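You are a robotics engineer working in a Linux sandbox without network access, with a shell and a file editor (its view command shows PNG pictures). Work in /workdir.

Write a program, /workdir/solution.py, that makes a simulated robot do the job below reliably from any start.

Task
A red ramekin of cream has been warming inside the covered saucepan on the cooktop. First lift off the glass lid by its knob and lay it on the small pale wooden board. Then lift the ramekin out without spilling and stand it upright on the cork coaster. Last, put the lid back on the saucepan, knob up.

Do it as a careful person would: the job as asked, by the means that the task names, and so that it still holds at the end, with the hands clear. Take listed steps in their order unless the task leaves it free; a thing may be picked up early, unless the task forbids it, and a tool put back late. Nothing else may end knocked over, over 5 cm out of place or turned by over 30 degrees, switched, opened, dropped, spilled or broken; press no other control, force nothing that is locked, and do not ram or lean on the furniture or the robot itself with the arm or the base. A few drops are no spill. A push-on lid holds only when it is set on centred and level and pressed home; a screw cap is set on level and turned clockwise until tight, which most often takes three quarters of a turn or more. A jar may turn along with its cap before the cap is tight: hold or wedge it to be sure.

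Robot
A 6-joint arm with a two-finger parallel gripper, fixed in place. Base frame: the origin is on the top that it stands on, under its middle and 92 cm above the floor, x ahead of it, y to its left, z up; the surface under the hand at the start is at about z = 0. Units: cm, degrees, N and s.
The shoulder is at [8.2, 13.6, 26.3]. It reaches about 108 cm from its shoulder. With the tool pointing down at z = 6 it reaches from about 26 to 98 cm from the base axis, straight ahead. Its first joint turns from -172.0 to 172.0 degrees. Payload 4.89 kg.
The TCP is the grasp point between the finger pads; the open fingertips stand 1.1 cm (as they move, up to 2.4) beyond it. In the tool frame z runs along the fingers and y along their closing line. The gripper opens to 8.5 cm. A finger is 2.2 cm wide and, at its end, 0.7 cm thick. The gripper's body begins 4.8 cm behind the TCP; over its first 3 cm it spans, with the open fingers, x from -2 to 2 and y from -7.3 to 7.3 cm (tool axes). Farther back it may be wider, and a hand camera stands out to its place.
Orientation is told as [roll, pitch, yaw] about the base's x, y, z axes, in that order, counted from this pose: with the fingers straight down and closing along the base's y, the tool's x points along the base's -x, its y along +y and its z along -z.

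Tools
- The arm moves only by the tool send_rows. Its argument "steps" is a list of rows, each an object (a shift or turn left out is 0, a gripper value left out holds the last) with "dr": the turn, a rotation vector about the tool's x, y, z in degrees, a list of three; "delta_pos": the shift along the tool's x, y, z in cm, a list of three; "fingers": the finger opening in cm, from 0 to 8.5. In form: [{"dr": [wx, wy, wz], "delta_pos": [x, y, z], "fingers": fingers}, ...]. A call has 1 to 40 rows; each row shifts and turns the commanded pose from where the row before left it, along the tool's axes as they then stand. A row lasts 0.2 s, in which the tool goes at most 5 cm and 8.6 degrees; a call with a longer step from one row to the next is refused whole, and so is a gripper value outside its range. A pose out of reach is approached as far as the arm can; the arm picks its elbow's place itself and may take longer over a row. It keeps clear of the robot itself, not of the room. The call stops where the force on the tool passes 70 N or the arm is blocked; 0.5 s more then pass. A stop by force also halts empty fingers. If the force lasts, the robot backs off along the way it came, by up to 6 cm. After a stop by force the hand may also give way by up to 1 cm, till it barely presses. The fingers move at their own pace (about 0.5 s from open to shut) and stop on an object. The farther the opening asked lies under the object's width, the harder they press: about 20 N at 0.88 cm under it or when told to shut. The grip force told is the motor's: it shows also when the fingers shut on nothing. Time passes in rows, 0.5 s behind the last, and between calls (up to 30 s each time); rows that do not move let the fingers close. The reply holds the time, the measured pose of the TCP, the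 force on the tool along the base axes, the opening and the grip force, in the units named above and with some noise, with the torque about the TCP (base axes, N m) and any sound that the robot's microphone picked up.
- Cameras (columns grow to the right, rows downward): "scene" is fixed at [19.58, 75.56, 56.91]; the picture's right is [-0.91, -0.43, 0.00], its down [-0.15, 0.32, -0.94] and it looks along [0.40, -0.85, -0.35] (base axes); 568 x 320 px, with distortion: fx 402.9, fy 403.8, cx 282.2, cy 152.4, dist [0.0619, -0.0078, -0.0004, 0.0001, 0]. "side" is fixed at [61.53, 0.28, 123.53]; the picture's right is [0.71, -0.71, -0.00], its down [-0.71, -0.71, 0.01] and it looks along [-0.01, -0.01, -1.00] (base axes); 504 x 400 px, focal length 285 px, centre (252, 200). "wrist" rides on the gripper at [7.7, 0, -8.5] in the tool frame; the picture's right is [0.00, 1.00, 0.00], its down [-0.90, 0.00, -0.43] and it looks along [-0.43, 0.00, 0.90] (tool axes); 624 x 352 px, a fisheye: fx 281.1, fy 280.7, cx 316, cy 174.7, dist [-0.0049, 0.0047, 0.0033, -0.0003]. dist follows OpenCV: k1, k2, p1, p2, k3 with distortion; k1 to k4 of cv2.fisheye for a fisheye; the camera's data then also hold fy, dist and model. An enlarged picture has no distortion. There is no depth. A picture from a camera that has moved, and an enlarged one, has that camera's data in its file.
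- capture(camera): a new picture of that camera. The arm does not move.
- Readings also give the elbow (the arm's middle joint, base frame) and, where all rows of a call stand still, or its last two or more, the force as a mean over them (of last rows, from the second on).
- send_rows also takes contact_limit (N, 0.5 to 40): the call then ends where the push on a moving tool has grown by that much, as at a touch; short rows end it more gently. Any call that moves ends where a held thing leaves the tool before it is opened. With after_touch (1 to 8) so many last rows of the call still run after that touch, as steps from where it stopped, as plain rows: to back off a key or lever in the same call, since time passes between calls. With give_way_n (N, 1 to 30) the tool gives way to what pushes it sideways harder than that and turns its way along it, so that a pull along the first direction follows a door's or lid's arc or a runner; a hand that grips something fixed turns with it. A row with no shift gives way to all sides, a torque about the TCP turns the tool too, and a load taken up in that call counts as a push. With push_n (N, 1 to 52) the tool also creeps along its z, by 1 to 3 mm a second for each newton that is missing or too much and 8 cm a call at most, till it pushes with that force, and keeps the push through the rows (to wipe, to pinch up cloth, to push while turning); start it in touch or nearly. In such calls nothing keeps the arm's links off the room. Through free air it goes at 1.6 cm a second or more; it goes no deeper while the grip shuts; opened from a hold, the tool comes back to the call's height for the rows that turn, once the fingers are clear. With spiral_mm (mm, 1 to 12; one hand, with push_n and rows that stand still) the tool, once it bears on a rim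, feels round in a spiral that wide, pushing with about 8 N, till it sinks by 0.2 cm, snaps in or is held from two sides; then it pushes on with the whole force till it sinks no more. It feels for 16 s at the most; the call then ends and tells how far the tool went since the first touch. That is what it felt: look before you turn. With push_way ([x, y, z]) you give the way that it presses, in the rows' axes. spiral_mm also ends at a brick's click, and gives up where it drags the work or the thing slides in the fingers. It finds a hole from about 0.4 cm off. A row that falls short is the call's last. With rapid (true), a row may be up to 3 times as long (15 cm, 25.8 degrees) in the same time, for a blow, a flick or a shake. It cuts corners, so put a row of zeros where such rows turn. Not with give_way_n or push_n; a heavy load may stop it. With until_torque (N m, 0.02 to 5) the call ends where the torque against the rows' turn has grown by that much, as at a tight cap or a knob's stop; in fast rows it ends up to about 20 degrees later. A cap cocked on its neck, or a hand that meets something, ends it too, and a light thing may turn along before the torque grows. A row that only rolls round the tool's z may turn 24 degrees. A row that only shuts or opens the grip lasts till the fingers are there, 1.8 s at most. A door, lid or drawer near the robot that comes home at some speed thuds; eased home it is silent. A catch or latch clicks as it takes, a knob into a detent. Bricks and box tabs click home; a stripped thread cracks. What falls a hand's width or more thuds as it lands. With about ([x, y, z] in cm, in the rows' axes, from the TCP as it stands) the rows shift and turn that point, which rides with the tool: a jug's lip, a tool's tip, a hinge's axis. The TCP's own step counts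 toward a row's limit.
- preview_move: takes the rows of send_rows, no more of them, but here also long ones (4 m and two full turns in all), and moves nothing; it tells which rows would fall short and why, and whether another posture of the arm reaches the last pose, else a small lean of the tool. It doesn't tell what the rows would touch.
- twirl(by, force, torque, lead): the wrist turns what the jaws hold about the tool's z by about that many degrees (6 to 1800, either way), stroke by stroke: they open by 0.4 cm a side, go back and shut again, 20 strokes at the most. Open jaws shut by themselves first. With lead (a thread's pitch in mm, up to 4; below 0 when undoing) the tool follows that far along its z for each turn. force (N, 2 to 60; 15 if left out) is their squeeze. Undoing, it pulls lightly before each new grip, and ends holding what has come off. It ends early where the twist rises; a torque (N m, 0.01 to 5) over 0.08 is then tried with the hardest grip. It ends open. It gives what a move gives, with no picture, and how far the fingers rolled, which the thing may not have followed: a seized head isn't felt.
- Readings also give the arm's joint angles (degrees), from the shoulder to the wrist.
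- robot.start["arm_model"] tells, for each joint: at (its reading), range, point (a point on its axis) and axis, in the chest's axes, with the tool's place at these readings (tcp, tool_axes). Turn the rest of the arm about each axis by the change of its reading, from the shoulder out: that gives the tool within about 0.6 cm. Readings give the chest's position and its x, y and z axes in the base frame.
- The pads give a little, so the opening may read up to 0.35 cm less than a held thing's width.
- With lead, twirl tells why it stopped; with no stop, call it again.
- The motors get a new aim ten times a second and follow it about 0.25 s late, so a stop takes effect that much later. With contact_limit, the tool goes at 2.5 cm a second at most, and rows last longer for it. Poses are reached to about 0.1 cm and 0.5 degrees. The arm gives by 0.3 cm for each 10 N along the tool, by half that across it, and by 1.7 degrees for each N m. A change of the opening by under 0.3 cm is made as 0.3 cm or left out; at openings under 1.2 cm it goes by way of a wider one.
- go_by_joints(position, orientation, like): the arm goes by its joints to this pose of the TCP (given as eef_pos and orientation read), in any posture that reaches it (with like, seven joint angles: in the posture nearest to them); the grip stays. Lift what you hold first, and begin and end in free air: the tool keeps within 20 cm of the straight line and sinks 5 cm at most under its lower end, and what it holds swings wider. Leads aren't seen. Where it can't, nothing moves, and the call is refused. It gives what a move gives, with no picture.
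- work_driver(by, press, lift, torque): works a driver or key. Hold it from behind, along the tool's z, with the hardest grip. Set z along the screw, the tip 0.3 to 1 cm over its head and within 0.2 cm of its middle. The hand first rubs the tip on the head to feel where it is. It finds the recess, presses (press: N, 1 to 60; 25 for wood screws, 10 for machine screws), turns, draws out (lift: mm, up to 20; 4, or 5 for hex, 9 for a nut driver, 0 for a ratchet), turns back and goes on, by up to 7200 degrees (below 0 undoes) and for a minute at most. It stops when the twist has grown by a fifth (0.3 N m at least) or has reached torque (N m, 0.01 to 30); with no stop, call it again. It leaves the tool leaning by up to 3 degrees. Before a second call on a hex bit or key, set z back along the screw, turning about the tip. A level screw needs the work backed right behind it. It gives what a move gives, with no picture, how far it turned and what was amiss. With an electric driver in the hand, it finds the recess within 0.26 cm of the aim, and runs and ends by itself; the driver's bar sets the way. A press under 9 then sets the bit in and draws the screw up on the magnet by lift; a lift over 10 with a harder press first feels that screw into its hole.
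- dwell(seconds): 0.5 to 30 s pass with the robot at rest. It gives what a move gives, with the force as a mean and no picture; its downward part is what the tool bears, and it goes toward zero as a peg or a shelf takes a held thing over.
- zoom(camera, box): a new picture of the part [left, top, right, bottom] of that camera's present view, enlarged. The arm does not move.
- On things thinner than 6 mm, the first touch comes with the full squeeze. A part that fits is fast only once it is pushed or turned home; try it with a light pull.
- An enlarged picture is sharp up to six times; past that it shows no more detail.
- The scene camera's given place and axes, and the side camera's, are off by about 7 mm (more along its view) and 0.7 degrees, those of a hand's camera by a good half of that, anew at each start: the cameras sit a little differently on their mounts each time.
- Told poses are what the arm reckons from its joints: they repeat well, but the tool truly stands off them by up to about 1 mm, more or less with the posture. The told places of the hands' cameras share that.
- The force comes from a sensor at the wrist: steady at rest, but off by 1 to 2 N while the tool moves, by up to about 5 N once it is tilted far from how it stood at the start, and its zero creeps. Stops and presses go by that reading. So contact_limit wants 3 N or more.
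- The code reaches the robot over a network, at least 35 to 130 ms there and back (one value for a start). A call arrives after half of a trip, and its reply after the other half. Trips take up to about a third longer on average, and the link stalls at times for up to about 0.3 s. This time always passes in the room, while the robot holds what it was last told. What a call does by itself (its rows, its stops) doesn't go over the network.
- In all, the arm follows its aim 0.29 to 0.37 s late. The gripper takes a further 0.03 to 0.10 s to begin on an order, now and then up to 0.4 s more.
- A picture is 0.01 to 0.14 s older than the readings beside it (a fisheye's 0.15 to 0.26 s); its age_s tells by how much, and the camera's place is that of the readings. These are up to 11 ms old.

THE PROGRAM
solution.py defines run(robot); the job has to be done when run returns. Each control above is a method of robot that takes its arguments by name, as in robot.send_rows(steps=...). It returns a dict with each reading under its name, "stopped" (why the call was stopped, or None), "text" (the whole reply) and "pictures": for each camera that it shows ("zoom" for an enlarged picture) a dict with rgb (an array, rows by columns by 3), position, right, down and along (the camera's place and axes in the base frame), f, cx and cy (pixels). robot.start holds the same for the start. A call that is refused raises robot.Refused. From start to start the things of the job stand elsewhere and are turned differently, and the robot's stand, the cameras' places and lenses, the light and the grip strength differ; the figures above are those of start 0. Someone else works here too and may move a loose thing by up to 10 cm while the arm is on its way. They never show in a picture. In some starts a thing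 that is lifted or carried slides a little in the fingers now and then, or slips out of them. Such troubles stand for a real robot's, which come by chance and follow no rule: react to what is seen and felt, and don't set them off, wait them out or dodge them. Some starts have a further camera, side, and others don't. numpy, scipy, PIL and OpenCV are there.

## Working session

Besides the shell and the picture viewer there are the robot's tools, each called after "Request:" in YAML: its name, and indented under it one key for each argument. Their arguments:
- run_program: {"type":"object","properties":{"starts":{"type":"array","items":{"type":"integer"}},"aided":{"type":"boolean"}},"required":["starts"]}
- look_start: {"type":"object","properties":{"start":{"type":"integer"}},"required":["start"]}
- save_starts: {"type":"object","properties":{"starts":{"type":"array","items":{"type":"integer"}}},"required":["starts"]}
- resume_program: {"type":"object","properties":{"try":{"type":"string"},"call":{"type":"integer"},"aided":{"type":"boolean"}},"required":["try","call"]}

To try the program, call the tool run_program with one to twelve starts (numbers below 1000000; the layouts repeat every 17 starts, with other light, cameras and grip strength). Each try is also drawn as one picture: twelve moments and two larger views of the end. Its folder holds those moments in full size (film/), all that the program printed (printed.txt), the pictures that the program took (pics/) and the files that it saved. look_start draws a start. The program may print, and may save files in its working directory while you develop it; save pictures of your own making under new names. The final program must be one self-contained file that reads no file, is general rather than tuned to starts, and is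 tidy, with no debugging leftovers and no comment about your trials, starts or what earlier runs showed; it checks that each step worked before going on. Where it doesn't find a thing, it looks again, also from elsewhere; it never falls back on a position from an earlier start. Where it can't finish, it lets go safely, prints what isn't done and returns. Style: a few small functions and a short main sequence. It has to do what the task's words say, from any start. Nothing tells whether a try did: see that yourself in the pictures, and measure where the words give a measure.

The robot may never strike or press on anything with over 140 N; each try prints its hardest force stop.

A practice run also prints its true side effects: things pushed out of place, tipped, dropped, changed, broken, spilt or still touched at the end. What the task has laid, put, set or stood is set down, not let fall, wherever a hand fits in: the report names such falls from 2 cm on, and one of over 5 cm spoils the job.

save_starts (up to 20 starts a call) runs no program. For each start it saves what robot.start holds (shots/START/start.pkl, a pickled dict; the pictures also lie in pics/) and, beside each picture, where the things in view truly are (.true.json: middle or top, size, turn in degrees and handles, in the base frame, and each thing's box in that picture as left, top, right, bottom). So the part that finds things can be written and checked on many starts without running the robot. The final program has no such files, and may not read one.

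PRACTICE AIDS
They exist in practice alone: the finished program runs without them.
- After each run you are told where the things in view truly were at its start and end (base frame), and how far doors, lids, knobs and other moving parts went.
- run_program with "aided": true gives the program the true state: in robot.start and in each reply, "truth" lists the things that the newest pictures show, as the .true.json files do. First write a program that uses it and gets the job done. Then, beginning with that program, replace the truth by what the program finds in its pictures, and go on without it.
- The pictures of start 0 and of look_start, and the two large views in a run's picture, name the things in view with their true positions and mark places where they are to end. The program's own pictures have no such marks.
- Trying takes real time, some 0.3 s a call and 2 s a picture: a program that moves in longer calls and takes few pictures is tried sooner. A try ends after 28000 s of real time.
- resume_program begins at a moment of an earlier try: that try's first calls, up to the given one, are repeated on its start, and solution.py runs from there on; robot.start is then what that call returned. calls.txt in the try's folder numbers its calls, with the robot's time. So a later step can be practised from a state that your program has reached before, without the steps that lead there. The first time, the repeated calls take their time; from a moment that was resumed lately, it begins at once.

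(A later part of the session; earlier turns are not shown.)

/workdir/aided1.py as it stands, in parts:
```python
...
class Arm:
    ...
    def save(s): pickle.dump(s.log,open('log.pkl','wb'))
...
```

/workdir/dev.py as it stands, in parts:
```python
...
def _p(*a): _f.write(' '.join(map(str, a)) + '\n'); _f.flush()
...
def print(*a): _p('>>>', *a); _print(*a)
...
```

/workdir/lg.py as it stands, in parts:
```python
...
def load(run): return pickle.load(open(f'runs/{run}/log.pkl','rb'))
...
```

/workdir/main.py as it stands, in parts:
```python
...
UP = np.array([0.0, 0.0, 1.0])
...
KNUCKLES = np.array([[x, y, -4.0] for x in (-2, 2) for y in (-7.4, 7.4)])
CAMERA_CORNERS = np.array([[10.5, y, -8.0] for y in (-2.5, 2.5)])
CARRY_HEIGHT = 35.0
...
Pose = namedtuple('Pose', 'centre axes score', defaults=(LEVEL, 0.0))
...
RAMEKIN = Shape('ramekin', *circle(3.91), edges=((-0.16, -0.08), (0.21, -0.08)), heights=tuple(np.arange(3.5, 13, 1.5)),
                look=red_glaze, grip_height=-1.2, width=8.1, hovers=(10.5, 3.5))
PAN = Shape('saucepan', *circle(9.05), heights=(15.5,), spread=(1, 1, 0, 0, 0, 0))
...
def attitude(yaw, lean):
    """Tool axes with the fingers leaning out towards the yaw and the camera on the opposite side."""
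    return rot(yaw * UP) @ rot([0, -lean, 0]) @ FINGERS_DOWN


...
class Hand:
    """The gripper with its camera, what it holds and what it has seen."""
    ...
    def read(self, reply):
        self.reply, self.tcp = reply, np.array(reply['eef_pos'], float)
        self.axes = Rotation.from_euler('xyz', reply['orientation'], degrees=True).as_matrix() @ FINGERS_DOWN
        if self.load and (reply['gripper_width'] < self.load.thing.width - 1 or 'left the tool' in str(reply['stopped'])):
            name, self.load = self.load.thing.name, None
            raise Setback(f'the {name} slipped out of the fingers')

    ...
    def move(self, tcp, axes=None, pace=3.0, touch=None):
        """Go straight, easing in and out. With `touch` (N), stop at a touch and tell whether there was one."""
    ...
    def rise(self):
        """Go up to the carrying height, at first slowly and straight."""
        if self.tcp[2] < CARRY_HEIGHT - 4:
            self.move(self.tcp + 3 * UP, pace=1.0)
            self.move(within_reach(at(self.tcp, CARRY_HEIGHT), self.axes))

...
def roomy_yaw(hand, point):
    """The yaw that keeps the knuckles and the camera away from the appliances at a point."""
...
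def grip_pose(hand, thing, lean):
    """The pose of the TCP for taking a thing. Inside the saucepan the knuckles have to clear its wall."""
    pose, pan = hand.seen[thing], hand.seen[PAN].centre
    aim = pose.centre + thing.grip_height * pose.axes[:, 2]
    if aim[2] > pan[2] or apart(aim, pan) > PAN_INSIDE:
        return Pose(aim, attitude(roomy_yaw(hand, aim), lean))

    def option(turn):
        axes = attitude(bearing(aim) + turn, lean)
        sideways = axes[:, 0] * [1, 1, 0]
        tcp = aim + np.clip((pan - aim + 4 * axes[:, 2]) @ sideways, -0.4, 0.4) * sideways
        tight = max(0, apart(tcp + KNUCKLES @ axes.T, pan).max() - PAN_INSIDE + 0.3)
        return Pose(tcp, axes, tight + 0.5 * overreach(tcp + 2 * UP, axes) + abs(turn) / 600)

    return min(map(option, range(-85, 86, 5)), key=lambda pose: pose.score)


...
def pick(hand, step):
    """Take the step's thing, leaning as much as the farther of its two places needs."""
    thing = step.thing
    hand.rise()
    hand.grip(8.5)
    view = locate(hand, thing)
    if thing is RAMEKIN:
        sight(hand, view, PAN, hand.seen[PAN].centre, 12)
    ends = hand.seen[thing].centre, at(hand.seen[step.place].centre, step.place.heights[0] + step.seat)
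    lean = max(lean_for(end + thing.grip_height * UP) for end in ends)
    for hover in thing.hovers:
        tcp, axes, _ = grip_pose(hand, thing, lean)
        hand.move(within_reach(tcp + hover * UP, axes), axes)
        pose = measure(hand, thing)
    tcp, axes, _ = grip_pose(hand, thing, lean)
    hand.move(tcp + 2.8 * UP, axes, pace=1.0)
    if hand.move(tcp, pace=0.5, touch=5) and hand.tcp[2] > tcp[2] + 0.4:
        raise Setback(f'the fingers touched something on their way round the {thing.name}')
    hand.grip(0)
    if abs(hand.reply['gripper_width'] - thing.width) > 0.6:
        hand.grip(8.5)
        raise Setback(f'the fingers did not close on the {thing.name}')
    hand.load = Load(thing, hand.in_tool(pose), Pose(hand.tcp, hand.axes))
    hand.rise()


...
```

```bash
cd /workdir; tail -22 runs/010_start0/dbg.txt; echo; tail -22 runs/010_start6/dbg.txt; python3 -c "
from PIL import Image
a=[Image.open(f'runs/010_start{s}/pics/'+n) for s in (0,6) for n in sorted(__import__('os').listdir(f'runs/010_start{s}/pics')) if n.endswith('zoom.png')]
print([i.size for i in a])
W=sum(i.size[0] for i in a);H=max(i.size[1] for i in a)
o=Image.new('RGB',(W,H));x=0
for i in a:o.paste(i,(x,0));x+=i.size[0]
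o.save('v.png')"
```

```text
mv t67 [ 50.9 -10.5  16.1] ori [0.0, 0.0, -13.1] err [-0.01  0.02  0.04] F [0.2, -0.6, -0.7] T  w 8.51 elb 126.5  
mv t70 [ 50.9 -10.5  35. ] ori [0.0, 0.0, -13.1] err [ 0.05 -0.08 -0.07] F [0.2, -0.1, -0.3] T  w 8.51 elb 109.2  
mv t71 [47.7 -9.7 35. ] ori [0.0, -0.1, -13.1] err [0.05 0.06 0.02] F [0.5, -0.6, 0.3] T  w 8.51 elb 113.3  
  fit  board reach 12 z 35 score 0.19 [ 51.15 -10.57   2.3 ] tilt [0. 0.]  ERR [-0.15  0.13  0.  ] 0 0.2s
>>> Done: lay the lid on the board.
grip 8.5 8.51 0.0 [0.5, -0.3, -0.1]
mv t78 [87.6 20.  35. ] ori [-0.1, 0.3, 13.5] err [ 0.03 -0.1   0.01] F [-0.2, -0.2, -0.1] T  w 8.51 elb 22.7  
  fit  ramekin reach 12 z 35 score 0.87 [90.97 20.8  10.62] tilt [ 0.8 -1. ]  ERR [-0.03 -0.   -0.28] 0 0.7s
  fit  saucepan reach 12 z 35 score 0.88 [90.93 20.78 15.5 ] tilt [0. 0.]  ERR [-0.08 -0.01  0.  ] 0 0.1s
mv t82 [90.9 20.8 19.9] ori [0.0, -0.1, 13.9] err [ 0.05  0.02 -0.03] F [0.1, -0.6, 0.1] T  w 8.51 elb 32.4  
  fit  ramekin reach 2.5 z 20 score 0.86 [90.93 20.75 10.84] tilt [0.4 1.2]  ERR [-0.07 -0.05 -0.06] 0 0.3s
mv t84 [90.9 20.8 13.1] ori [0.0, -0.1, 13.9] err [-0.02  0.02  0.02] F [-0.1, -0.5, 0.5] T  w 8.51 elb 38.5  
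  fit  ramekin reach 2.5 z 13 score 0.87 [90.96 20.76 10.88] tilt [0.6 0.2]  ERR [-0.04 -0.04 -0.02] 0 0.1s
mv t85 [90.9 20.8 12.5] ori [0.0, -0.1, 13.4] err [-0.04  0.02 -0.03] F [0.2, -0.2, 0.5] T  w 8.51 elb 38.9  
mv t88 [90.9 20.8  9.7] ori [0.0, -0.1, 13.4] err [0.01 0.02 0.02] F [0.1, -0.3, 0.4] T [0.05, 0.02, 0.0] w 8.51 elb 40.1  
mv t92 [91.  20.8  7.5] ori [0.0, -0.1, 13.4] err [-0.05 -0.02  0.24] F [0.1, -0.2, 1.0] T [0.02, 0.02, -0.01] w 8.51 elb 40.8 stopped in row 16: the force on the tool changed by as much  
RAM touch at [-0.05 -0.02 -1.96] [0.1, -0.2, 1.0] [0.02, 0.02, -0.01]
mv t95 [91.  20.8 14.7] ori [0.0, -0.1, 13.4] err [0.09 0.05 0.05] F [-0.2, -0.2, -0.4] T  w 8.51 elb 36.8  
>>> Stopped: end. Not done: stand the ramekin on the coaster; put the lid back on the saucepan.
mv t97 [91.  20.8 17.8] ori [0.0, -0.1, 13.4] err [ 0.02 -0.08 -0.04] F [0.1, -0.3, -0.8] T  w 8.51 elb 34.5  
mv t100 [87.7 19.9 35. ] ori [0.0, -0.1, 13.4] err [ 0.   -0.03  0.  ] F [0.3, -0.2, -0.5] T  w 8.51 elb 22.9  
mv t105 [46.6 -7.4 35. ] ori [0.3, 0.1, -10.0] err [ 0.1  -0.12 -0.01] F [0.7, -0.2, 0.2] T  w 8.51 elb 115.0  

mv t74 [72.  -3.8 16.3] ori [1.1, -12.1, -3.4] err [ 0.01 -0.02  0.09] F [1.0, 0.7, 0.7] T  w 8.5 elb 102.6  
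mv t77 [72.  -3.8 35. ] ori [1.1, -12.0, -3.4] err [-0.07  0.07 -0.07] F [0.6, 0.3, 0.4] T  w 8.5 elb 89.2  
mv t78 [68.5 -3.6 35. ] ori [-0.1, -0.4, -3.7] err [ 0.03 -0.01 -0.02] F [0.2, -0.3, 0.0] T  w 8.5 elb 84.2  
  fit  board reach 12 z 35 score 0.18 [72.   -3.75  2.3 ] tilt [0. 0.]  ERR [-0.4  -0.25  0.  ] 0 0.2s
>>> Done: lay the lid on the board.
grip 8.5 8.5 0.0 [0.4, -0.2, -0.1]
mv t83 [89.  13.4 35. ] ori [-0.2, 0.2, -11.2] err [-0.04  0.11  0.01] F [0.1, -0.4, -0.2] T  w 8.5 elb 22.3  
  fit  ramekin reach 12 z 35 score 0.85 [97.87 13.48 10.66] tilt [0.3 0.9]  ERR [-0.13 -0.22 -0.24] 0 0.5s
  fit  saucepan reach 12 z 35 score 0.88 [97.82 13.54 15.5 ] tilt [0. 0.]  ERR [-0.19 -0.16  0.  ] 0 0.1s
mv t86 [96.9 13.3 20. ] ori [0.0, -8.0, 7.8] err [ 0.01 -0.05 -0.06] F [-0.1, 0.7, 1.0] T  w 8.5 elb 28.2  
  fit  ramekin reach 2.5 z 20 score 0.85 [97.98 13.58 10.86] tilt [-0.4  0.9]  ERR [-0.02 -0.12 -0.04] 0 0.3s
mv t88 [98.  13.6 13.2] ori [0.0, -8.0, 8.8] err [ 0.01  0.09 -0.05] F [0.9, 0.7, 0.5] T  w 8.5 elb 27.9  
  fit  ramekin reach 2.5 z 13 score 0.74 [98.03 13.65 10.85] tilt [-0.4  0.2]  ERR [ 0.03 -0.05 -0.05] 0 0.2s
mv t90 [98.4 13.7 12.4] ori [0.0, -8.0, 8.3] err [ 0.01 -0.01  0.06] F [-0.1, 0.7, 0.9] T  w 8.5 elb 26.3  
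mv t93 [98.4 13.7  9.6] ori [0.0, -8.0, 8.3] err [ 0.01 -0.03  0.03] F [0.2, 0.8, 0.6] T [-0.13, 0.04, 0.0] w 8.5 elb 28.0  
mv t96 [98.4 13.7  7.5] ori [0.1, -7.7, 8.3] err [-0.06  0.02  0.44] F [-0.5, 0.7, 1.6] T [-0.08, 0.07, -0.02] w 8.5 elb 28.2 stopped in row 15: the force on the tool changed by as much  
RAM touch at [-0.06  0.02 -1.76] [-0.5, 0.7, 1.6] [-0.08, 0.07, -0.02]
mv t99 [98.4 13.7 14.7] ori [0.0, -7.8, 8.3] err [-0.04  0.02  0.06] F [0.3, 0.8, 0.3] T  w 8.5 elb 24.2  
>>> Stopped: end. Not done: stand the ramekin on the coaster; put the lid back on the saucepan.
mv t101 [98.3 13.7 17.7] ori [0.0, -7.8, 8.3] err [-0.01 -0.01 -0.03] F [0.4, 0.5, 0.0] T  w 8.5 elb 20.8  
mv t104 [92.5 12.8 35. ] ori [0.0, -8.0, 8.3] err [-0.06 -0.06 -0.08] F [1.2, 0.7, 0.2] T  w 8.5 elb 26.9  
mv t110 [47.8 -5.3 35. ] ori [0.3, 0.0, -50.0] err [-0.04  0.04 -0.08] F [-0.2, 0.2, -0.3] T  w 8.5 elb 114.5  
[(568, 319), (568, 319)]
```

View /workdir/v.png

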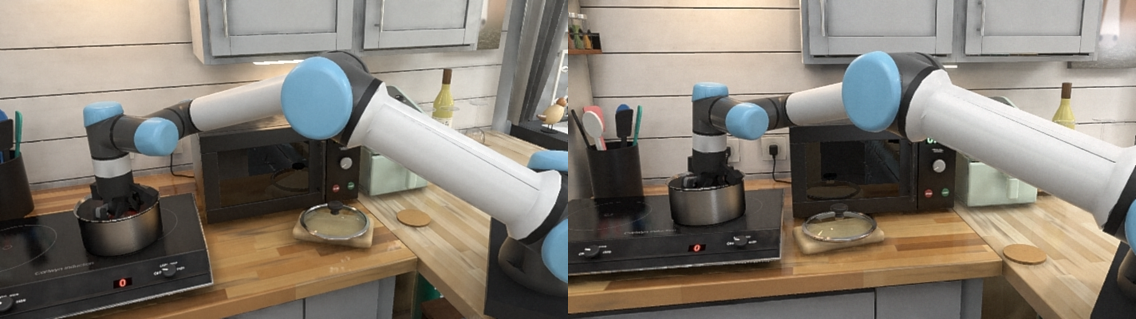

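```bash
cd /workdir; python3 - <<'E'
s=open('main.py').read()
def rep(a,b):
    global s
    assert s.count(a)==1,(a,s.count(a))
    s=s.replace(a,b)
rep("look=red_glaze, grip_height=-1.2, width=8.1, hovers=(10.5, 3.5))","look=red_glaze, grip_height=-2.2, width=8.1, hovers=(11.0, 4.2))")
rep("CAMERA_CORNERS = np.array","CAMERA = np.array([7.7, 0.0, -8.5])\nCAMERA_CORNERS = np.array")
rep("self.move(self.tcp + 3 * UP, pace=1.0)","self.move(self.tcp + 4 * UP, pace=1.0)")
rep('''Inside the saucepan the knuckles have to clear its wall."""''','''In the saucepan, knuckles and camera have to clear the wall."""''')
rep('''        return Pose(aim, attitude(roomy_yaw(hand, aim), lean))
''','''        return Pose(aim, attitude(roomy_yaw(hand, aim), lean))
    aim[2] = max(aim[2], pan[2] + 1.3 - (attitude(0, lean) @ CAMERA)[2])
''')
rep("    hand.move(tcp + 2.8 * UP, axes, pace=1.0)\n","    hand.move(tcp + thing.hovers[-1] * UP, axes, pace=1.0)\n")
open('main.py','w').write(s)
E
cat main.py dev.py > solution.py; awk 'length>120{print FILENAME": "FNR": "length}' main.py
```

```text
main.py: 127: 122
main.py: 283: 122
```

Request:
run_program:
  starts: [17,10,28,23]
  aided: true

```text
start 17: the program ran to its end; ended at 176 s after 95 calls; force stops 0; side effects: none; picture: runs/011_start17/film.png
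truly, at the start (base frame, cm): saucepan lid middle [91.0, 20.8, 17.7], turned -45.0 degrees; wooden trivet middle [51.3, -10.7, 1.5], turned -168.0 degrees; ramekin middle [91.0, 20.8, 8.8], turned -45.0 degrees; cork coaster middle [33.8, -26.9, 0.4], turned 179.0 degrees; saucepan middle [96.9, 14.9, 11.1], turned -45.0 degrees; microwave time dial middle [53.7, -25.6, 14.0], turned to 0.0 degrees (shut 0.0, open 240.0); microwave door middle [70.9, -11.4, 13.7], turned to 0.0 degrees (shut 0.0, open 95.0); microwave stop button middle [56.1, -24.5, 6.0], slid to -0.0 (shut 0.0, open 0.3); microwave start button middle [52.7, -27.9, 6.0], slid to -0.0 (shut 0.0, open 0.3); air fryer temperature dial middle [51.6, -45.5, 27.9], turned to 0.0 degrees (shut 0.0, open 180.0)
truly, at the end (base frame, cm): saucepan lid middle [91.1, 20.7, 17.7], turned -47.0 degrees; wooden trivet middle [51.3, -10.7, 1.5], turned -168.0 degrees; ramekin middle [34.3, -27.5, 2.9], turned -97.0 degrees; cork coaster middle [33.8, -26.9, 0.4], turned 179.0 degrees; saucepan middle [96.9, 14.9, 11.1], turned -45.0 degrees; microwave time dial middle [53.7, -25.6, 14.0], turned to 0.0 degrees (shut 0.0, open 240.0); microwave door middle [70.9, -11.4, 13.7], turned to 0.0 degrees (shut 0.0, open 95.0); microwave stop button middle [56.1, -24.5, 6.0], slid to -0.0 (shut 0.0, open 0.3); microwave start button middle [52.7, -27.9, 6.0], slid to -0.0 (shut 0.0, open 0.3); air fryer temperature dial middle [51.6, -45.5, 27.9], turned to 0.0 degrees (shut 0.0, open 180.0); microwave middle [78.4, -26.1, 13.0], turned -135.0 degrees; air fryer time dial middle [45.5, -51.6, 27.9], turned to 0.0 degrees (shut 0.0, open 180.0)
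truly, parts that move: microwave time dial turns from 0 (shut) to 240 (open) degrees: 0 at the start, 0 to 0 on the way, 0 at the end; microwave door turns from 0 (shut) to 95 (open) degrees: 0 at the start, 0 to 0 on the way, 0 at the end; microwave stop button slides from 0 (shut) to 3 (open) mm: -0 at the start, -0 to -0 on the way, -0 at the end; microwave start button slides from 0 (shut) to 3 (open) mm: -0 at the start, -0 to -0 on the way, -0 at the end; air fryer temperature dial turns from 0 (shut) to 180 (open) degrees: 0 at the start, 0 to 0 on the way, 0 at the end; air fryer time dial turns from 0 (shut) to 180 (open) degrees: 0 at the start, 0 to 0 on the way, 0 at the end; air fryer basket slides from 0 (shut) to 190 (open) mm: 0 at the start, 0 to 0 on the way, 0 at the end; right cooktop dial turns from 0 (shut) to 150 (open) degrees: 0 at the start, 0 to 0 on the way, 0 at the end
Done: lay the lid on the board.
Done: stand the ramekin on the coaster.
Done: put the lid back on the saucepan.

start 10: the program ran to its end; ended at 168 s after 89 calls; force stops 0; side effects: none; picture: runs/011_start10/film.png
truly, at the start (base frame, cm): saucepan lid middle [98.1, 13.7, 17.7], turned -45.0 degrees; wooden trivet middle [65.0, -4.2, 1.5], turned 149.0 degrees; ramekin middle [98.1, 13.7, 8.8], turned -45.0 degrees; cork coaster middle [47.2, -12.7, 0.4], turned -168.0 degrees; saucepan middle [103.9, 7.8, 11.1], turned -45.0 degrees; air fryer temperature dial middle [58.6, -52.6, 27.9], turned to 0.0 degrees (shut 0.0, open 180.0); microwave time dial middle [60.8, -32.6, 14.0], turned to 0.0 degrees (shut 0.0, open 240.0); air fryer time dial middle [52.6, -58.6, 27.9], turned to 0.0 degrees (shut 0.0, open 180.0); microwave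 start button middle [59.8, -35.0, 6.0], slid to -0.0 (shut 0.0, open 0.3); microwave stop button middle [63.2, -31.6, 6.0], slid to -0.0 (shut 0.0, open 0.3); air fryer middle [56.6, -56.6, 14.9], turned -135.0 degrees; air fryer basket middle [51.8, -51.8, 6.7], slid to 0.0 (shut 0.0, open 19.0); drinking glass middle [58.7, -68.8, 47.9], turned -128.0 degrees
truly, at the end (base frame, cm): saucepan lid middle [98.0, 13.6, 17.8], turned -45.0 degrees; wooden trivet middle [65.0, -4.2, 1.5], turned 149.0 degrees; ramekin middle [47.0, -12.7, 2.9], turned -70.0 degrees; cork coaster middle [47.2, -12.7, 0.4], turned -168.0 degrees; saucepan middle [103.9, 7.8, 11.1], turned -45.0 degrees; microwave time dial middle [60.8, -32.6, 14.0], turned to 0.0 degrees (shut 0.0, open 240.0); microwave door middle [77.9, -18.5, 13.7], turned to 0.0 degrees (shut 0.0, open 95.0); microwave stop button middle [63.2, -31.6, 6.0], slid to -0.0 (shut 0.0, open 0.3); microwave start button middle [59.8, -35.0, 6.0], slid to -0.0 (shut 0.0, open 0.3)
truly, parts that move: air fryer temperature dial turns from 0 (shut) to 180 (open) degrees: 0 at the start, 0 to 0 on the way, 0 at the end; microwave time dial turns from 0 (shut) to 240 (open) degrees: 0 at the start, 0 to 0 on the way, 0 at the end; air fryer time dial turns from 0 (shut) to 180 (open) degrees: 0 at the start, 0 to 0 on the way, 0 at the end; microwave start button slides from 0 (shut) to 3 (open) mm: -0 at the start, -0 to -0 on the way, -0 at the end; microwave stop button slides from 0 (shut) to 3 (open) mm: -0 at the start, -0 to -0 on the way, -0 at the end; air fryer basket slides from 0 (shut) to 190 (open) mm: 0 at the start, 0 to 0 on the way, 0 at the end; microwave door turns from 0 (shut) to 95 (open) degrees: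 0 at the start, 0 to 0 on the way, 0 at the end; right cooktop dial turns from 0 (shut) to 150 (open) degrees: 0 at the start, 0 to 0 on the way, 0 at the end
Done: lay the lid on the board.
Done: stand the ramekin on the coaster.
Done: put the lid back on the saucepan.

start 28: the program ran to its end; ended at 178 s after 95 calls; force stops 0; side effects: none; picture: runs/011_start28/film.png
truly, at the start (base frame, cm): saucepan lid middle [91.0, 20.8, 17.7], turned -45.0 degrees; wooden trivet middle [57.6, 2.9, 1.5], turned -43.0 degrees; ramekin middle [91.0, 20.8, 8.8], turned -45.0 degrees; cork coaster middle [53.4, -13.3, 0.4], turned -130.0 degrees; saucepan middle [96.9, 14.9, 11.1], turned -45.0 degrees; microwave time dial middle [53.7, -25.6, 14.0], turned to 0.0 degrees (shut 0.0, open 240.0); air fryer temperature dial middle [51.6, -45.5, 27.9], turned to 0.0 degrees (shut 0.0, open 180.0); air fryer time dial middle [45.5, -51.6, 27.9], turned to 0.0 degrees (shut 0.0, open 180.0); microwave door middle [70.9, -11.4, 13.7], turned to 0.0 degrees (shut 0.0, open 95.0); microwave stop button middle [56.1, -24.5, 6.0], slid to -0.0 (shut 0.0, open 0.3); microwave start button middle [52.7, -27.9, 6.0], slid to -0.0 (shut 0.0, open 0.3); microwave middle [78.4, -26.1, 13.0], turned -135.0 degrees; air fryer middle [49.5, -49.5, 14.9], turned -135.0 degrees; air fryer basket middle [44.8, -44.7, 6.7], slid to 0.0 (shut 0.0, open 19.0); plate cabinet door middle [73.8, -27.7, 77.4], turned to 0.0 degrees (shut 0.0, open 95.0)
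truly, at the end (base frame, cm): saucepan lid middle [90.9, 20.7, 17.8], turned -45.0 degrees; wooden trivet middle [57.6, 2.9, 1.5], turned -43.0 degrees; ramekin middle [52.9, -13.2, 2.9], turned -80.0 degrees; cork coaster middle [53.4, -13.3, 0.4], turned -130.0 degrees; saucepan middle [96.9, 14.9, 11.1], turned -45.0 degrees; microwave time dial middle [53.7, -25.6, 14.0], turned to 0.0 degrees (shut 0.0, open 240.0); microwave door middle [70.9, -11.4, 13.7], turned to 0.0 degrees (shut 0.0, open 95.0); microwave stop button middle [56.1, -24.5, 6.0], slid to -0.0 (shut 0.0, open 0.3); microwave start button middle [52.7, -27.9, 6.0], slid to -0.0 (shut 0.0, open 0.3); air fryer temperature dial middle [51.6, -45.5, 27.9], turned to 0.0 degrees (shut 0.0, open 180.0); microwave middle [78.4, -26.1, 13.0], turned -135.0 degrees; air fryer time dial middle [45.5, -51.6, 27.9], turned to 0.0 degrees (shut 0.0, open 180.0)
truly, parts that move: microwave time dial turns from 0 (shut) to 240 (open) degrees: 0 at the start, 0 to 0 on the way, 0 at the end; air fryer temperature dial turns from 0 (shut) to 180 (open) degrees: 0 at the start, 0 to 0 on the way, 0 at the end; air fryer time dial turns from 0 (shut) to 180 (open) degrees: 0 at the start, 0 to 0 on the way, 0 at the end; microwave door turns from 0 (shut) to 95 (open) degrees: 0 at the start, 0 to 0 on the way, 0 at the end; microwave stop button slides from 0 (shut) to 3 (open) mm: -0 at the start, -0 to -0 on the way, -0 at the end; microwave start button slides from 0 (shut) to 3 (open) mm: -0 at the start, -0 to -0 on the way, -0 at the end; air fryer basket slides from 0 (shut) to 190 (open) mm: 0 at the start, 0 to 0 on the way, 0 at the end; plate cabinet door turns from 0 (shut) to 95 (open) degrees: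 0 at the start, 0 to 0 on the way, 0 at the end
Done: lay the lid on the board.
Done: stand the ramekin on the coaster.
Done: put the lid back on the saucepan.

start 23: the program ran to its end; ended at 174 s after 89 calls; force stops 0; side effects: none; picture: runs/011_start23/film.png
truly, at the start (base frame, cm): saucepan lid middle [98.1, 13.7, 17.7], turned -45.0 degrees; wooden trivet middle [72.4, -3.5, 1.5], turned -122.0 degrees; ramekin middle [98.1, 13.7, 8.8], turned -45.0 degrees; cork coaster middle [33.4, -21.1, 0.4], turned 123.0 degrees; saucepan middle [103.9, 7.8, 11.1], turned -45.0 degrees
truly, at the end (base frame, cm): saucepan lid middle [98.2, 13.7, 17.7], turned -42.0 degrees; wooden trivet middle [72.4, -3.5, 1.5], turned -122.0 degrees; ramekin middle [33.4, -21.1, 2.9], turned -121.0 degrees; cork coaster middle [33.4, -21.1, 0.4], turned 123.0 degrees; saucepan middle [103.9, 7.8, 11.1], turned -45.0 degrees; microwave time dial middle [60.8, -32.6, 14.0], turned to 0.0 degrees (shut 0.0, open 240.0); microwave door middle [77.9, -18.5, 13.7], turned to 0.0 degrees (shut 0.0, open 95.0); microwave stop button middle [63.2, -31.6, 6.0], slid to -0.0 (shut 0.0, open 0.3); microwave start button middle [59.8, -35.0, 6.0], slid to -0.0 (shut 0.0, open 0.3)
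truly, parts that move: microwave time dial turns from 0 (shut) to 240 (open) degrees: 0 at the start, 0 to 0 on the way, 0 at the end; microwave door turns from 0 (shut) to 95 (open) degrees: 0 at the start, 0 to 0 on the way, 0 at the end; microwave stop button slides from 0 (shut) to 3 (open) mm: -0 at the start, -0 to -0 on the way, -0 at the end; microwave start button slides from 0 (shut) to 3 (open) mm: -0 at the start, -0 to -0 on the way, -0 at the end; air fryer temperature dial turns from 0 (shut) to 180 (open) degrees: 0 at the start, 0 to 0 on the way, 0 at the end; right cooktop dial turns from 0 (shut) to 150 (open) degrees: 0 at the start, 0 to 0 on the way, 0 at the end; left cooktop dial turns from 0 (shut) to 150 (open) degrees: 0 at the start, 0 to 0 on the way, 0 at the end; towel drawer slides from 0 (shut) to 410 (open) mm: 0 at the start, 0 to 0 on the way, 0 at the end
Done: lay the lid on the board.
Done: stand the ramekin on the coaster.
Done: put the lid back on the saucepan.
```

```bash
cd /workdir; for s in 17 28; do echo == $s; awk '/Done: lay/{f=1} f{print} /Done: stand/{f=0}' runs/011_start$s/dbg.txt | cut -c1-210; done
```

```text
== 17
>>> Done: lay the lid on the board.
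grip 8.5 8.52 0.0 [0.7, -0.3, 0.2]
mv t74 [87.7 19.9 35. ] ori [0.1, 0.0, 13.8] err [-0.12  0.15  0.1 ] F [-0.7, -0.4, 0.4] T  w 8.52 elb 23.5  
  fit  ramekin reach 12 z 35 score 0.87 [91.1  20.66 10.68] tilt [-0.6 -2.7]  ERR [ 0.1  -0.14 -0.22] 0 0.5s
  fit  saucepan reach 12 z 35 score 0.88 [91.06 20.65 15.5 ] tilt [0. 0.]  ERR [ 0.05 -0.14  0.  ] 0 0.1s
mv t77 [91.1 20.6 19.5] ori [0.1, -0.1, 13.7] err [ 0.04 -0.05  0.02] F [-0.2, -0.5, 0.7] T  w 8.52 elb 32.5  
  fit  ramekin reach 2.5 z 20 score 0.85 [90.99 20.75 10.93] tilt [0.2 0.4]  ERR [-0.01 -0.05  0.03] 0 0.2s
mv t79 [91.  20.8 12.9] ori [0.1, 0.0, 13.7] err [ 0.02 -0.03 -0.07] F [0.0, 0.2, 1.1] T  w 8.52 elb 38.1  
  fit  ramekin reach 2.5 z 13 score 0.85 [90.98 20.77 10.95] tilt [ 0.  -0.3]  ERR [-0.02 -0.03  0.05] 0 0.1s
mv t81 [91.  20.8 12.9] ori [0.1, 0.0, 13.7] err [ 0.02 -0.05  0.04] F [-0.2, 0.4, 0.4] T  w 8.52 elb 38.0  
mv t84 [91.  20.8  8.7] ori [0.1, 0.0, 13.7] err [-0.01  0.05  0.  ] F [0.6, 0.1, 0.7] T [-0.01, 0.06, 0.0] w 8.52 elb 40.0  
grip 0 8.08 28.6 [0.7, 0.7, 2.9]
mv t88 [91.1 20.8 12.8] ori [0.0, 0.0, 13.7] err [-0.09 -0.03 -0.01] F [-0.1, -0.3, -1.7] T  w 8.12 elb 38.1  
mv t91 [87.7 20.  35. ] ori [0.0, 0.1, 13.7] err [ 0.    0.15 -0.02] F [1.0, -0.2, -1.8] T  w 8.04 elb 22.4  
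mv t99 [ 35.2 -28.5  35. ] ori [-0.3, -0.4, -44.2] err [ 0.01 -0.01  0.14] F [0.3, 1.0, -1.1] T  w 8.04 elb 115.9  
  fit held ramekin reach 1.5 z 35 score 0.08 [ 34.4  -28.29  36.04] tilt [-4.   3.2] intool [ 0.71 -0.38 -0.91] ERR [-0.8   0.31  1.84] 0 0.3s
  fit  coaster reach 12 z 35 score 0.78 [ 33.76 -27.05   0.8 ] tilt [0. 0.]  ERR [-0.04 -0.15  0.  ] 0 0.1s
mv t102 [ 34.6 -27.3  22. ] ori [4.7, 0.3, -44.6] err [0.03 0.07 0.  ] F [0.5, -0.1, -0.9] T  w 8.04 elb 131.1  
  fit held ramekin reach 1.5 z 22 score 0.42 [ 34.37 -26.82  21.75] tilt [4.7 1.5] intool [0.42 0.11 0.26] ERR [-0.43  0.18  0.75] 5 0.2s
  mid coaster 1.2 0.49 [0. 0. 0.]
  mid coaster 12 0.49 [0. 0. 0.]
mv t106 [ 33.9 -27.5   7.8] ori [2.5, -4.2, -44.4] err [ 0.05  0.06 -0.05] F [0.0, -0.3, -0.8] T  w 8.04 elb 144.0  
mv t108 [ 33.9 -27.5   3.8] ori [2.5, -4.2, -44.4] err [0.08 0.03 2.48] F [0.4, -0.6, -1.4] T [0.09, 0.07, -0.01] w 8.04 elb 144.3 stopped in row 8: the force on the tool changed by as much a 
   !! ramekin [34.2, -27.5, 3.2] -> [34.3, -27.5, 2.9] -97.0 0
grip 8.5 8.52 0.1 [0.5, -0.7, -0.1]
mv t111 [ 34.  -27.4  10.8] ori [2.5, -4.2, -44.4] err [-0.06 -0.03 -0.01] F [0.9, -0.3, 0.1] T  w 8.52 elb 142.8  
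  fit  ramekin reach 2.5 z 11 score 0.78 [ 34.32 -27.56   5.02] tilt [0.4 0.1]  ERR [ 0.02 -0.06  0.02] 0 0.2s
mv t114 [ 34.  -27.5  14.8] ori [2.5, -4.2, -44.4] err [-0.01  0.04 -0.02] F [0.4, -0.7, -0.2] T  w 8.52 elb 140.6  
mv t117 [ 33.9 -27.4  35. ] ori [2.5, -4.2, -44.4] err [-0.04 -0.04  0.02] F [0.4, -0.4, -0.4] T  w 8.52 elb 120.2  
mv t118 [ 31.8 -25.1  35. ] ori [0.1, 0.1, -44.0] err [ 0.06 -0.05  0.03] F [0.5, -0.5, 0.6] T  w 8.52 elb 120.8  
  fit  coaster reach 12 z 35 score 0.20 [ 41.25 -34.94   0.8 ] tilt [0. 0.]  ERR [ 7.45 -8.04  0.  ] 0 0.2s
>>> Done: stand the ramekin on the coaster.
== 28
>>> Done: lay the lid on the board.
grip 8.5 8.52 0.2 [-0.1, 0.0, -0.4]
mv t74 [87.5 19.8 35. ] ori [-0.4, 0.1, 13.5] err [-0.   -0.06 -0.06] F [-0.7, -0.1, 0.2] T  w 8.52 elb 23.9  
  fit  ramekin reach 12 z 35 score 0.86 [90.93 20.66 10.54] tilt [ 0.1 -1. ]  ERR [-0.07 -0.14 -0.36] 0 0.6s
  fit  saucepan reach 12 z 35 score 0.86 [90.87 20.67 15.5 ] tilt [0. 0.]  ERR [-0.14 -0.12  0.  ] 0 0.1s
mv t77 [90.9 20.6 19.3] ori [-0.1, -0.2, 14.0] err [ 0.    0.03 -0.01] F [-0.3, 0.1, 0.3] T  w 8.52 elb 33.8  
  fit  ramekin reach 2.5 z 19 score 0.80 [90.94 20.65 10.94] tilt [-0.1  1.8]  ERR [-0.06 -0.15  0.04] 0 0.3s
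mv t80 [90.9 20.6 12.9] ori [0.3, 0.0, 13.5] err [ 0.02  0.02 -0.  ] F [-0.5, -0.1, 0.9] T  w 8.52 elb 38.6  
  fit  ramekin reach 2.5 z 13 score 0.86 [90.98 20.7  10.92] tilt [0.1 0.4]  ERR [-0.02 -0.1   0.02] 0 0.1s
mv t81 [90.9 20.7 12.9] ori [0.3, 0.0, 13.5] err [ 0.04 -0.02  0.04] F [-0.7, 0.0, 0.7] T  w 8.52 elb 38.6  
mv t85 [90.9 20.7  8.7] ori [0.3, 0.0, 13.5] err [-0.04 -0.05 -0.02] F [-0.5, 0.1, 0.2] T [0.0, -0.06, 0.0] w 8.52 elb 41.0  
grip 0 8.09 25.8 [-1.0, -0.3, 0.0]
mv t89 [90.8 20.6 12.7] ori [0.1, 0.1, 13.5] err [ 0.01  0.06 -0.03] F [0.2, -0.3, -2.9] T  w 8.09 elb 38.8  
mv t92 [87.7 19.9 35. ] ori [0.1, 0.1, 13.5] err [-0.07 -0.03  0.  ] F [-0.2, 0.2, -2.6] T  w 8.09 elb 23.1  
mv t98 [ 54.8 -14.2  35. ] ori [0.1, 0.0, -25.4] err [ 0.13 -0.01  0.13] F [-0.4, -0.1, -2.1] T  w 8.0 elb 102.5  
  fit held ramekin reach 1.5 z 35 score 0.68 [ 55.   -14.11  37.37] tilt [0.1 1.1] intool [-0.06  0.1  -2.24] ERR [-0.1   0.09  0.17] 0 0.2s
  fit  coaster reach 12 z 35 score 0.66 [ 52.97 -13.32   0.8 ] tilt [0. 0.]  ERR [-0.43 -0.02  0.  ] 0 0.0s
mv t101 [ 52.9 -13.4  22. ] ori [0.2, -0.9, -25.9] err [-0.06 -0.06 -0.01] F [-0.6, -0.2, -1.5] T  w 8.0 elb 119.1  
  fit held ramekin reach 1.5 z 22 score 0.64 [ 53.06 -13.49  24.11] tilt [-0.7 -1.1] intool [-0.24  0.03 -2.12] ERR [0.06 0.01 0.01] 1 0.1s
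  mid coaster 1.2 0.67 [-0.2 -0.2  0. ]
  mid coaster 12 0.67 [-0.2 -0.2  0. ]
mv t105 [ 52.7 -13.2   5.4] ori [0.6, 0.4, -25.8] err [ 0.05 -0.04 -0.02] F [-0.8, -0.4, -1.5] T  w 8.0 elb 126.3  
mv t108 [ 52.7 -13.2   1.4] ori [0.6, 0.4, -25.8] err [ 0.04 -0.02  1.5 ] F [0.0, 0.1, -2.3] T [0.0, 0.02, 0.0] w 8.0 elb 126.5 stopped in row 11: the force on the tool changed by as much  
grip 8.5 8.52 0.0 [-0.1, 0.0, -0.6]
mv t111 [ 52.8 -13.2   7.4] ori [0.6, 0.4, -25.8] err [-0.04  0.03 -0.01] F [-0.6, 0.2, -0.7] T  w 8.52 elb 126.0  
  fit  ramekin reach 2.5 z 7 score 0.76 [ 52.92 -13.28   5.03] tilt [0.1 0.4]  ERR [ 0.02 -0.08  0.03] 0 0.6s
mv t114 [ 52.8 -13.2  11.4] ori [0.6, 0.4, -25.8] err [0.03 0.06 0.08] F [0.0, -0.1, -0.7] T  w 8.52 elb 124.7  
mv t118 [ 52.8 -13.1  35. ] ori [0.6, 0.4, -25.8] err [-0.04  0.08 -0.08] F [-0.3, -0.2, -0.4] T  w 8.52 elb 105.8  
mv t119 [ 49.6 -12.   35. ] ori [-0.3, -0.1, -21.0] err [ 0.02 -0.01  0.  ] F [0.0, 0.1, -0.2] T  w 8.52 elb 110.3  
  fit  coaster reach 12 z 35 score 0.30 [ 43.53 -17.63   0.8 ] tilt [0. 0.]  ERR [-9.87 -4.33  0.  ] 0 0.1s
>>> Done: stand the ramekin on the coaster.
```

```bash
cd /workdir; grep -n "" runs/011_start17/calls.txt | sed -n 44,64p | cut -c1-200; ls runs/011_start17/pics runs/011_start17/film; awk '/Done: lay/{f=1} f{print} /Done: stand/{f=0}' runs/009_start17/dbg.txt | cut -c1-210
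```

```text
44:44 77.2 s send_rows
45:45 77.3 s capture
46:46 79.2 s send_rows
47:47 79.3 s capture
48:48 80.7 s send_rows
49:49 84.2 s send_rows
50:50 85.9 s send_rows
51:51 88.0 s send_rows
52:52 91.3 s send_rows
53:53 99.4 s send_rows
54:54 99.5 s capture
55:55 102.2 s send_rows
56:56 102.3 s capture
57:57 105.7 s send_rows
58:58 108.0 s send_rows
59:59 108.9 s send_rows
60:60 111.2 s send_rows
61:61 111.3 s capture
62:62 113.6 s send_rows
63:63 116.7 s send_rows
64:64 118.0 s send_rows
runs/011_start17/film:
00_0s.png
01_13s.png
02_32s.png
03_48s.png
04_60s.png
05_74s.png
06_91s.png
07_106s.png
08_118s.png
09_134s.png
10_162s.png
11_176s.png

runs/011_start17/pics:
000_scene.json
000_scene.png
000_side.json
000_side.png
000_wrist.json
000_wrist.png
003_wrist.json
003_wrist.png
005_wrist.json
005_wrist.png
008_wrist.json
008_wrist.png
010_wrist.json
010_wrist.png
013_wrist.json
013_wrist.png
015_wrist.json
015_wrist.png
018_wrist.json
018_wrist.png
020_wrist.json
020_wrist.png
024_wrist.json
024_wrist.png
026_wrist.json
026_wrist.png
036_wrist.json
036_wrist.png
038_wrist.json
038_wrist.png
045_wrist.json
045_wrist.png
050_wrist.json
050_wrist.png
054_wrist.json
054_wrist.png
056_wrist.json
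056_wrist.png
059_wrist.json
059_wrist.png
069_wrist.json
069_wrist.png
071_wrist.json
071_wrist.png
077_wrist.json
077_wrist.png
083_wrist.json
083_wrist.png
086_wrist.json
086_wrist.png
089_wrist.json
089_wrist.png
098_wrist.json
098_wrist.png
100_wrist.json
100_wrist.png
105_wrist.json
105_wrist.png
107_wrist.json
107_wrist.png
113_wrist.json
113_wrist.png
117_wrist.json
117_wrist.png
>>> Done: lay the lid on the board.
grip 8.5 8.52 0.0 [0.8, -0.3, 0.3]
mv t74 [87.7 19.8 35. ] ori [-0.3, 0.3, 13.2] err [ 0.15 -0.19 -0.1 ] F [-0.3, -0.2, 0.8] T  w 8.52 elb 21.9  
  fit  ramekin reach 12 z 35 score 0.86 [91.05 20.65 10.9 ] tilt [0.7 0.8]  ERR [ 0.05 -0.15  0.  ] 0 0.7s
  fit  saucepan reach 12 z 35 score 0.88 [91.04 20.68 15.5 ] tilt [0. 0.]  ERR [ 0.03 -0.11  0.  ] 0 0.1s
mv t78 [91.  20.7 20.2] ori [0.1, 0.0, 13.7] err [ 0.01  0.11 -0.01] F [-0.3, -0.4, 0.7] T  w 8.52 elb 31.6  
  fit  ramekin reach 2.5 z 20 score 0.85 [90.97 20.73 11.03] tilt [0. 2.]  ERR [-0.03 -0.07  0.13] 0 0.2s
mv t80 [91.  20.8 13.3] ori [0.1, 0.0, 13.7] err [0.02 0.03 0.06] F [-0.1, -0.7, 0.2] T  w 8.52 elb 37.7  
  fit  ramekin reach 2.5 z 13 score 0.83 [90.97 20.76 10.98] tilt [-0.1  0. ]  ERR [-0.03 -0.04  0.08] 0 0.1s
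mv t81 [91.  20.8 12.6] ori [0.1, 0.0, 13.7] err [0.05 0.02 0.  ] F [-0.2, 0.4, 0.5] T  w 8.52 elb 38.2  
mv t84 [91.  20.8  9.8] ori [0.1, 0.0, 13.7] err [-0.01  0.02 -0.01] F [0.1, -0.2, 0.7] T [0.03, -0.01, -0.02] w 8.52 elb 39.8  
grip 0 8.08 28.6 [-0.6, 0.4, 3.5]
mv t88 [91.  20.8 12.8] ori [0.1, -0.1, 13.7] err [-0.08 -0.01 -0.07] F [-0.1, -0.4, -1.6] T  w 8.08 elb 38.6  
mv t91 [87.7 20.  35. ] ori [0.1, 0.0, 13.7] err [ 0.03 -0.04 -0.02] F [0.2, 0.1, -1.6] T  w 8.04 elb 22.5  
mv t99 [ 35.  -28.6  35. ] ori [0.3, 0.0, -44.3] err [ 0.13 -0.14 -0.1 ] F [1.3, 0.1, -1.0] T  w 7.96 elb 115.7  
  fit held ramekin reach 1.5 z 35 score 0.70 [ 35.15 -28.64  35.08] tilt [1.  0.7] intool [ 0.1   0.07 -0.18] ERR [0.05 0.16 0.28] 2 0.1s
  fit  coaster reach 12 z 35 score 0.77 [ 33.77 -27.12   0.8 ] tilt [0. 0.]  ERR [-0.03 -0.22  0.  ] 0 0.1s
mv t102 [ 33.6 -27.4  22. ] ori [-0.2, -1.3, -44.8] err [-0.01 -0.01  0.02] F [0.0, -0.3, -1.5] T  w 7.96 elb 133.2  
  fit held ramekin reach 1.5 z 22 score 0.61 [ 33.42 -27.26  22.43] tilt [-1.5  0.3] intool [ 0.22 -0.08 -0.42] ERR [-0.18  0.14  0.53] 3 0.3s
  mid coaster 1.2 0.44 [0.4 0.2 0. ]
  mid coaster 12 0.44 [0.4 0.2 0. ]
mv t105 [ 33.8 -27.3   7.1] ori [1.4, -0.6, -44.3] err [-0.03  0.05 -0.03] F [-0.3, -0.1, -0.7] T  w 7.96 elb 142.0  
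mv t108 [ 33.8 -27.3   3.1] ori [1.4, -0.5, -44.3] err [0.02 0.06 2.67] F [-0.3, 0.3, -0.7] T [-0.03, -0.04, -0.01] w 7.96 elb 142.2 stopped in row 8: the force on the tool changed by as much a 
grip 8.5 8.52 0.1 [-0.5, 0.2, 0.9]
mv t111 [ 33.9 -27.3  10.3] ori [1.4, -0.5, -44.3] err [ 0.05 -0.01 -0.01] F [0.1, -0.8, -1.0] T  w 8.52 elb 140.7  
  fit  ramekin reach 2.5 z 10 score 0.71 [ 33.79 -27.35   5.04] tilt [0.2 0.6]  ERR [-0.01 -0.05  0.04] 0 0.1s
mv t113 [ 33.9 -27.3  13.2] ori [1.4, -0.5, -44.3] err [-0.06  0.02 -0.03] F [0.1, -0.1, -0.7] T  w 8.52 elb 139.3  
mv t116 [ 33.8 -27.3  35. ] ori [1.4, -0.5, -44.3] err [0.09 0.02 0.05] F [0.3, 0.0, -0.7] T  w 8.52 elb 117.9  
mv t118 [ 31.3 -24.9  35. ] ori [-0.1, 0.1, -44.7] err [ 0.03  0.   -0.02] F [0.7, -1.0, 0.0] T  w 8.52 elb 121.4  
  fit  coaster reach 12 z 35 score 0.19 [ 29.82 -18.85   0.8 ] tilt [0. 0.]  ERR [-3.98  8.05  0.  ] 0 0.1s
>>> Done: stand the ramekin on the coaster.
```

```bash
cd /workdir; python3 - <<'E'
import pickle,numpy as np
from PIL import Image
ims=[]
for r in ('011_start17','009_start17'):
    L=pickle.load(open(f'runs/{r}/log.pkl','rb'))
    for l in L:
        if l[0]=='ramekin' and l[5]<8.3:
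            t=l[4]['ramekin']; print(r,l[2],l[5],t['centre'],t['size'] if 'size' in t else '',t['tilt'], 'rim-tcp',t['centre'][2]+2.1-l[2][2])
            ims.append(Image.fromarray(l[1]['rgb']))
o=Image.new('RGB',(1248,704))
for i,m in enumerate(ims[:4]): o.paste(m,(624*(i%2),352*(i//2)))
o.save('v.png')
E
```

```text
011_start17 [ 35.17 -28.52  35.14] 8.04 [35.2, -28.6, 32.1] [8.2, 8.0, 4.2] 0 rim-tcp -0.9399999999999977
011_start17 [ 34.58 -27.21  22.  ] 8.04 [34.8, -27.0, 18.9] [8.2, 8.0, 4.2] 5 rim-tcp -1.0
009_start17 [ 35.17 -28.77  34.9 ] 7.96 [35.1, -28.8, 32.7] [8.2, 8.0, 4.2] 2 rim-tcp -0.09999999999999432
009_start17 [ 33.64 -27.36  22.02] 7.96 [33.6, -27.4, 19.8] [8.2, 8.0, 4.2] 3 rim-tcp -0.11999999999999744
```

View /workdir/v.png

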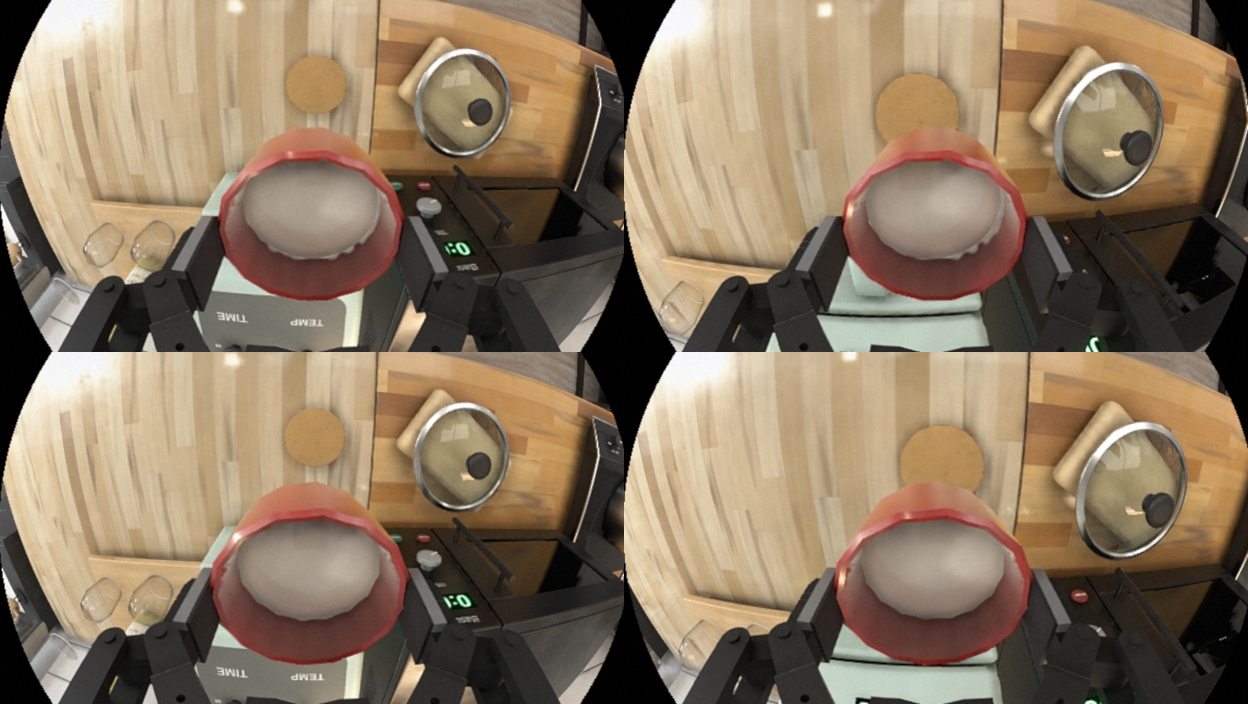

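```bash
cd /workdir; python3 - <<'E'
import pickle,numpy as np,glob
for f in sorted(glob.glob('runs/0*/log.pkl')):
    try: L=pickle.load(open(f,'rb'))
    except Exception as e: continue
    out=[]
    for l in L:
        try:
            if l[0]=='ramekin' and l[5]<8.3 and 'ramekin' in l[4]:
                t=l[4]['ramekin']; out.append('R%.1f'%(t['centre'][2]+2.1-l[2][2]))
            if l[0]=='lid' and l[5]<5 and 'saucepan lid' in l[4]:
                t=l[4]['saucepan lid']; out.append('L%.1f'%(t['centre'][2]-1.7+4.55-l[2][2]))
        except Exception as e: pass
    print(f[5:-8],' '.join(out))
E
```

```text
002_start0 
003_start14 
003_start5 
003_start6 
004_start17 
004_start18 
004_start19 
004_start20 
004_start21 
004_start24 
004_start25 
004_start26 
004_start27 
004_start28 
004_start29 
004_start30 
005_start0 
005_start5 
005_start6 
007_start0 L0.1 L0.1 R1.3 R1.2 L0.1 L0.1
007_start14 L-0.2 L-0.4 R1.3 R1.2 L-0.3 L-0.2
007_start15 L0.1 L0.0 R1.2 R1.1 L-0.1 L-0.0
007_start16 L0.0 L0.0 R1.1 R1.1 L-0.1 L-0.1
007_start17 
007_start20 L0.2 L-0.3 R1.2 R1.3 L0.1 L0.2
007_start24 
007_start6 L0.1 L0.1 R1.2 R1.2 L0.0 L0.0 L0.1 L0.0
008_start34 
008_start35 
008_start37 
008_start39 
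008_start40 
008_start44 
008_start45 
008_start47 
008_start49 
009_start17 L-0.4 L-0.4 R-0.1 R-0.1 L0.1 L0.0
009_start22 L-0.0 L0.0 R1.1 R1.1 L-0.4 L-0.5 L-0.5 L-0.4
009_start23 L-0.3 L-0.3 R1.3 R1.3 L-0.1 L-0.1
009_start24 L-0.4 L-0.8 R1.2 R1.2 L0.1 L-0.0
009_start27 L-0.7 L-0.8 R1.1 R1.1 L-0.7 L-0.6
009_start29 L0.0 L-0.0 R1.1 R1.2 L0.1 L0.0
009_start33 L0.0 L0.0 R1.2 R1.2 L0.1 L0.2 L0.1 L0.1
009_start45 L-0.3 L-0.4 R1.2 R1.3 R0.8 R0.8 L-0.5 L-0.5
010_start0 L0.2 L0.1
010_start6 L0.1 L0.1
011_start10 L0.0 L0.0 R1.3 R1.4 L-0.0 L0.0
011_start17 L0.0 L-0.0 R-0.9 R-1.0 L-0.5 L-0.7 L-0.7 L-0.6
011_start23 L-0.1 L-0.1 R1.3 R1.3 L-0.3 L-0.3
011_start28 L-0.0 L0.1 R2.1 R2.1 L-0.0 L-0.1 L-0.1 L0.0
```

```bash
cd /workdir; cat > dev4.py <<'E'

def run(robot):
    hand = Hand(robot)
    def note():
        t = _TR['ramekin']; _p('   t %.1f' % hand.reply['time_s'], 'in tool', ((np.array(t['centre']) + 2.1 * UP - hand.tcp) @ hand.axes).round(2), t['tilt'], hand.reply['gripper_width'], hand.reply['grasp_force'])
    note()
    hand.move(hand.tcp + 4 * UP, pace=1.0); note()
    a = hand.tcp.copy(); b = np.array([87.7, 20, 35.]); c = np.array([35.2, -28.5, 35])
    for k in np.linspace(0, 1, 4)[1:]:
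        hand.move(a + k * (b - a)); note()
    for p, q in ((b, c), (c, b), (b, c)):
        for k in np.linspace(0, 1, 9)[1:]:
            hand.move(p + k * (q - p)); note()
E
cat main.py dev.py dev4.py > solution.py
```

```text
(no output)
```

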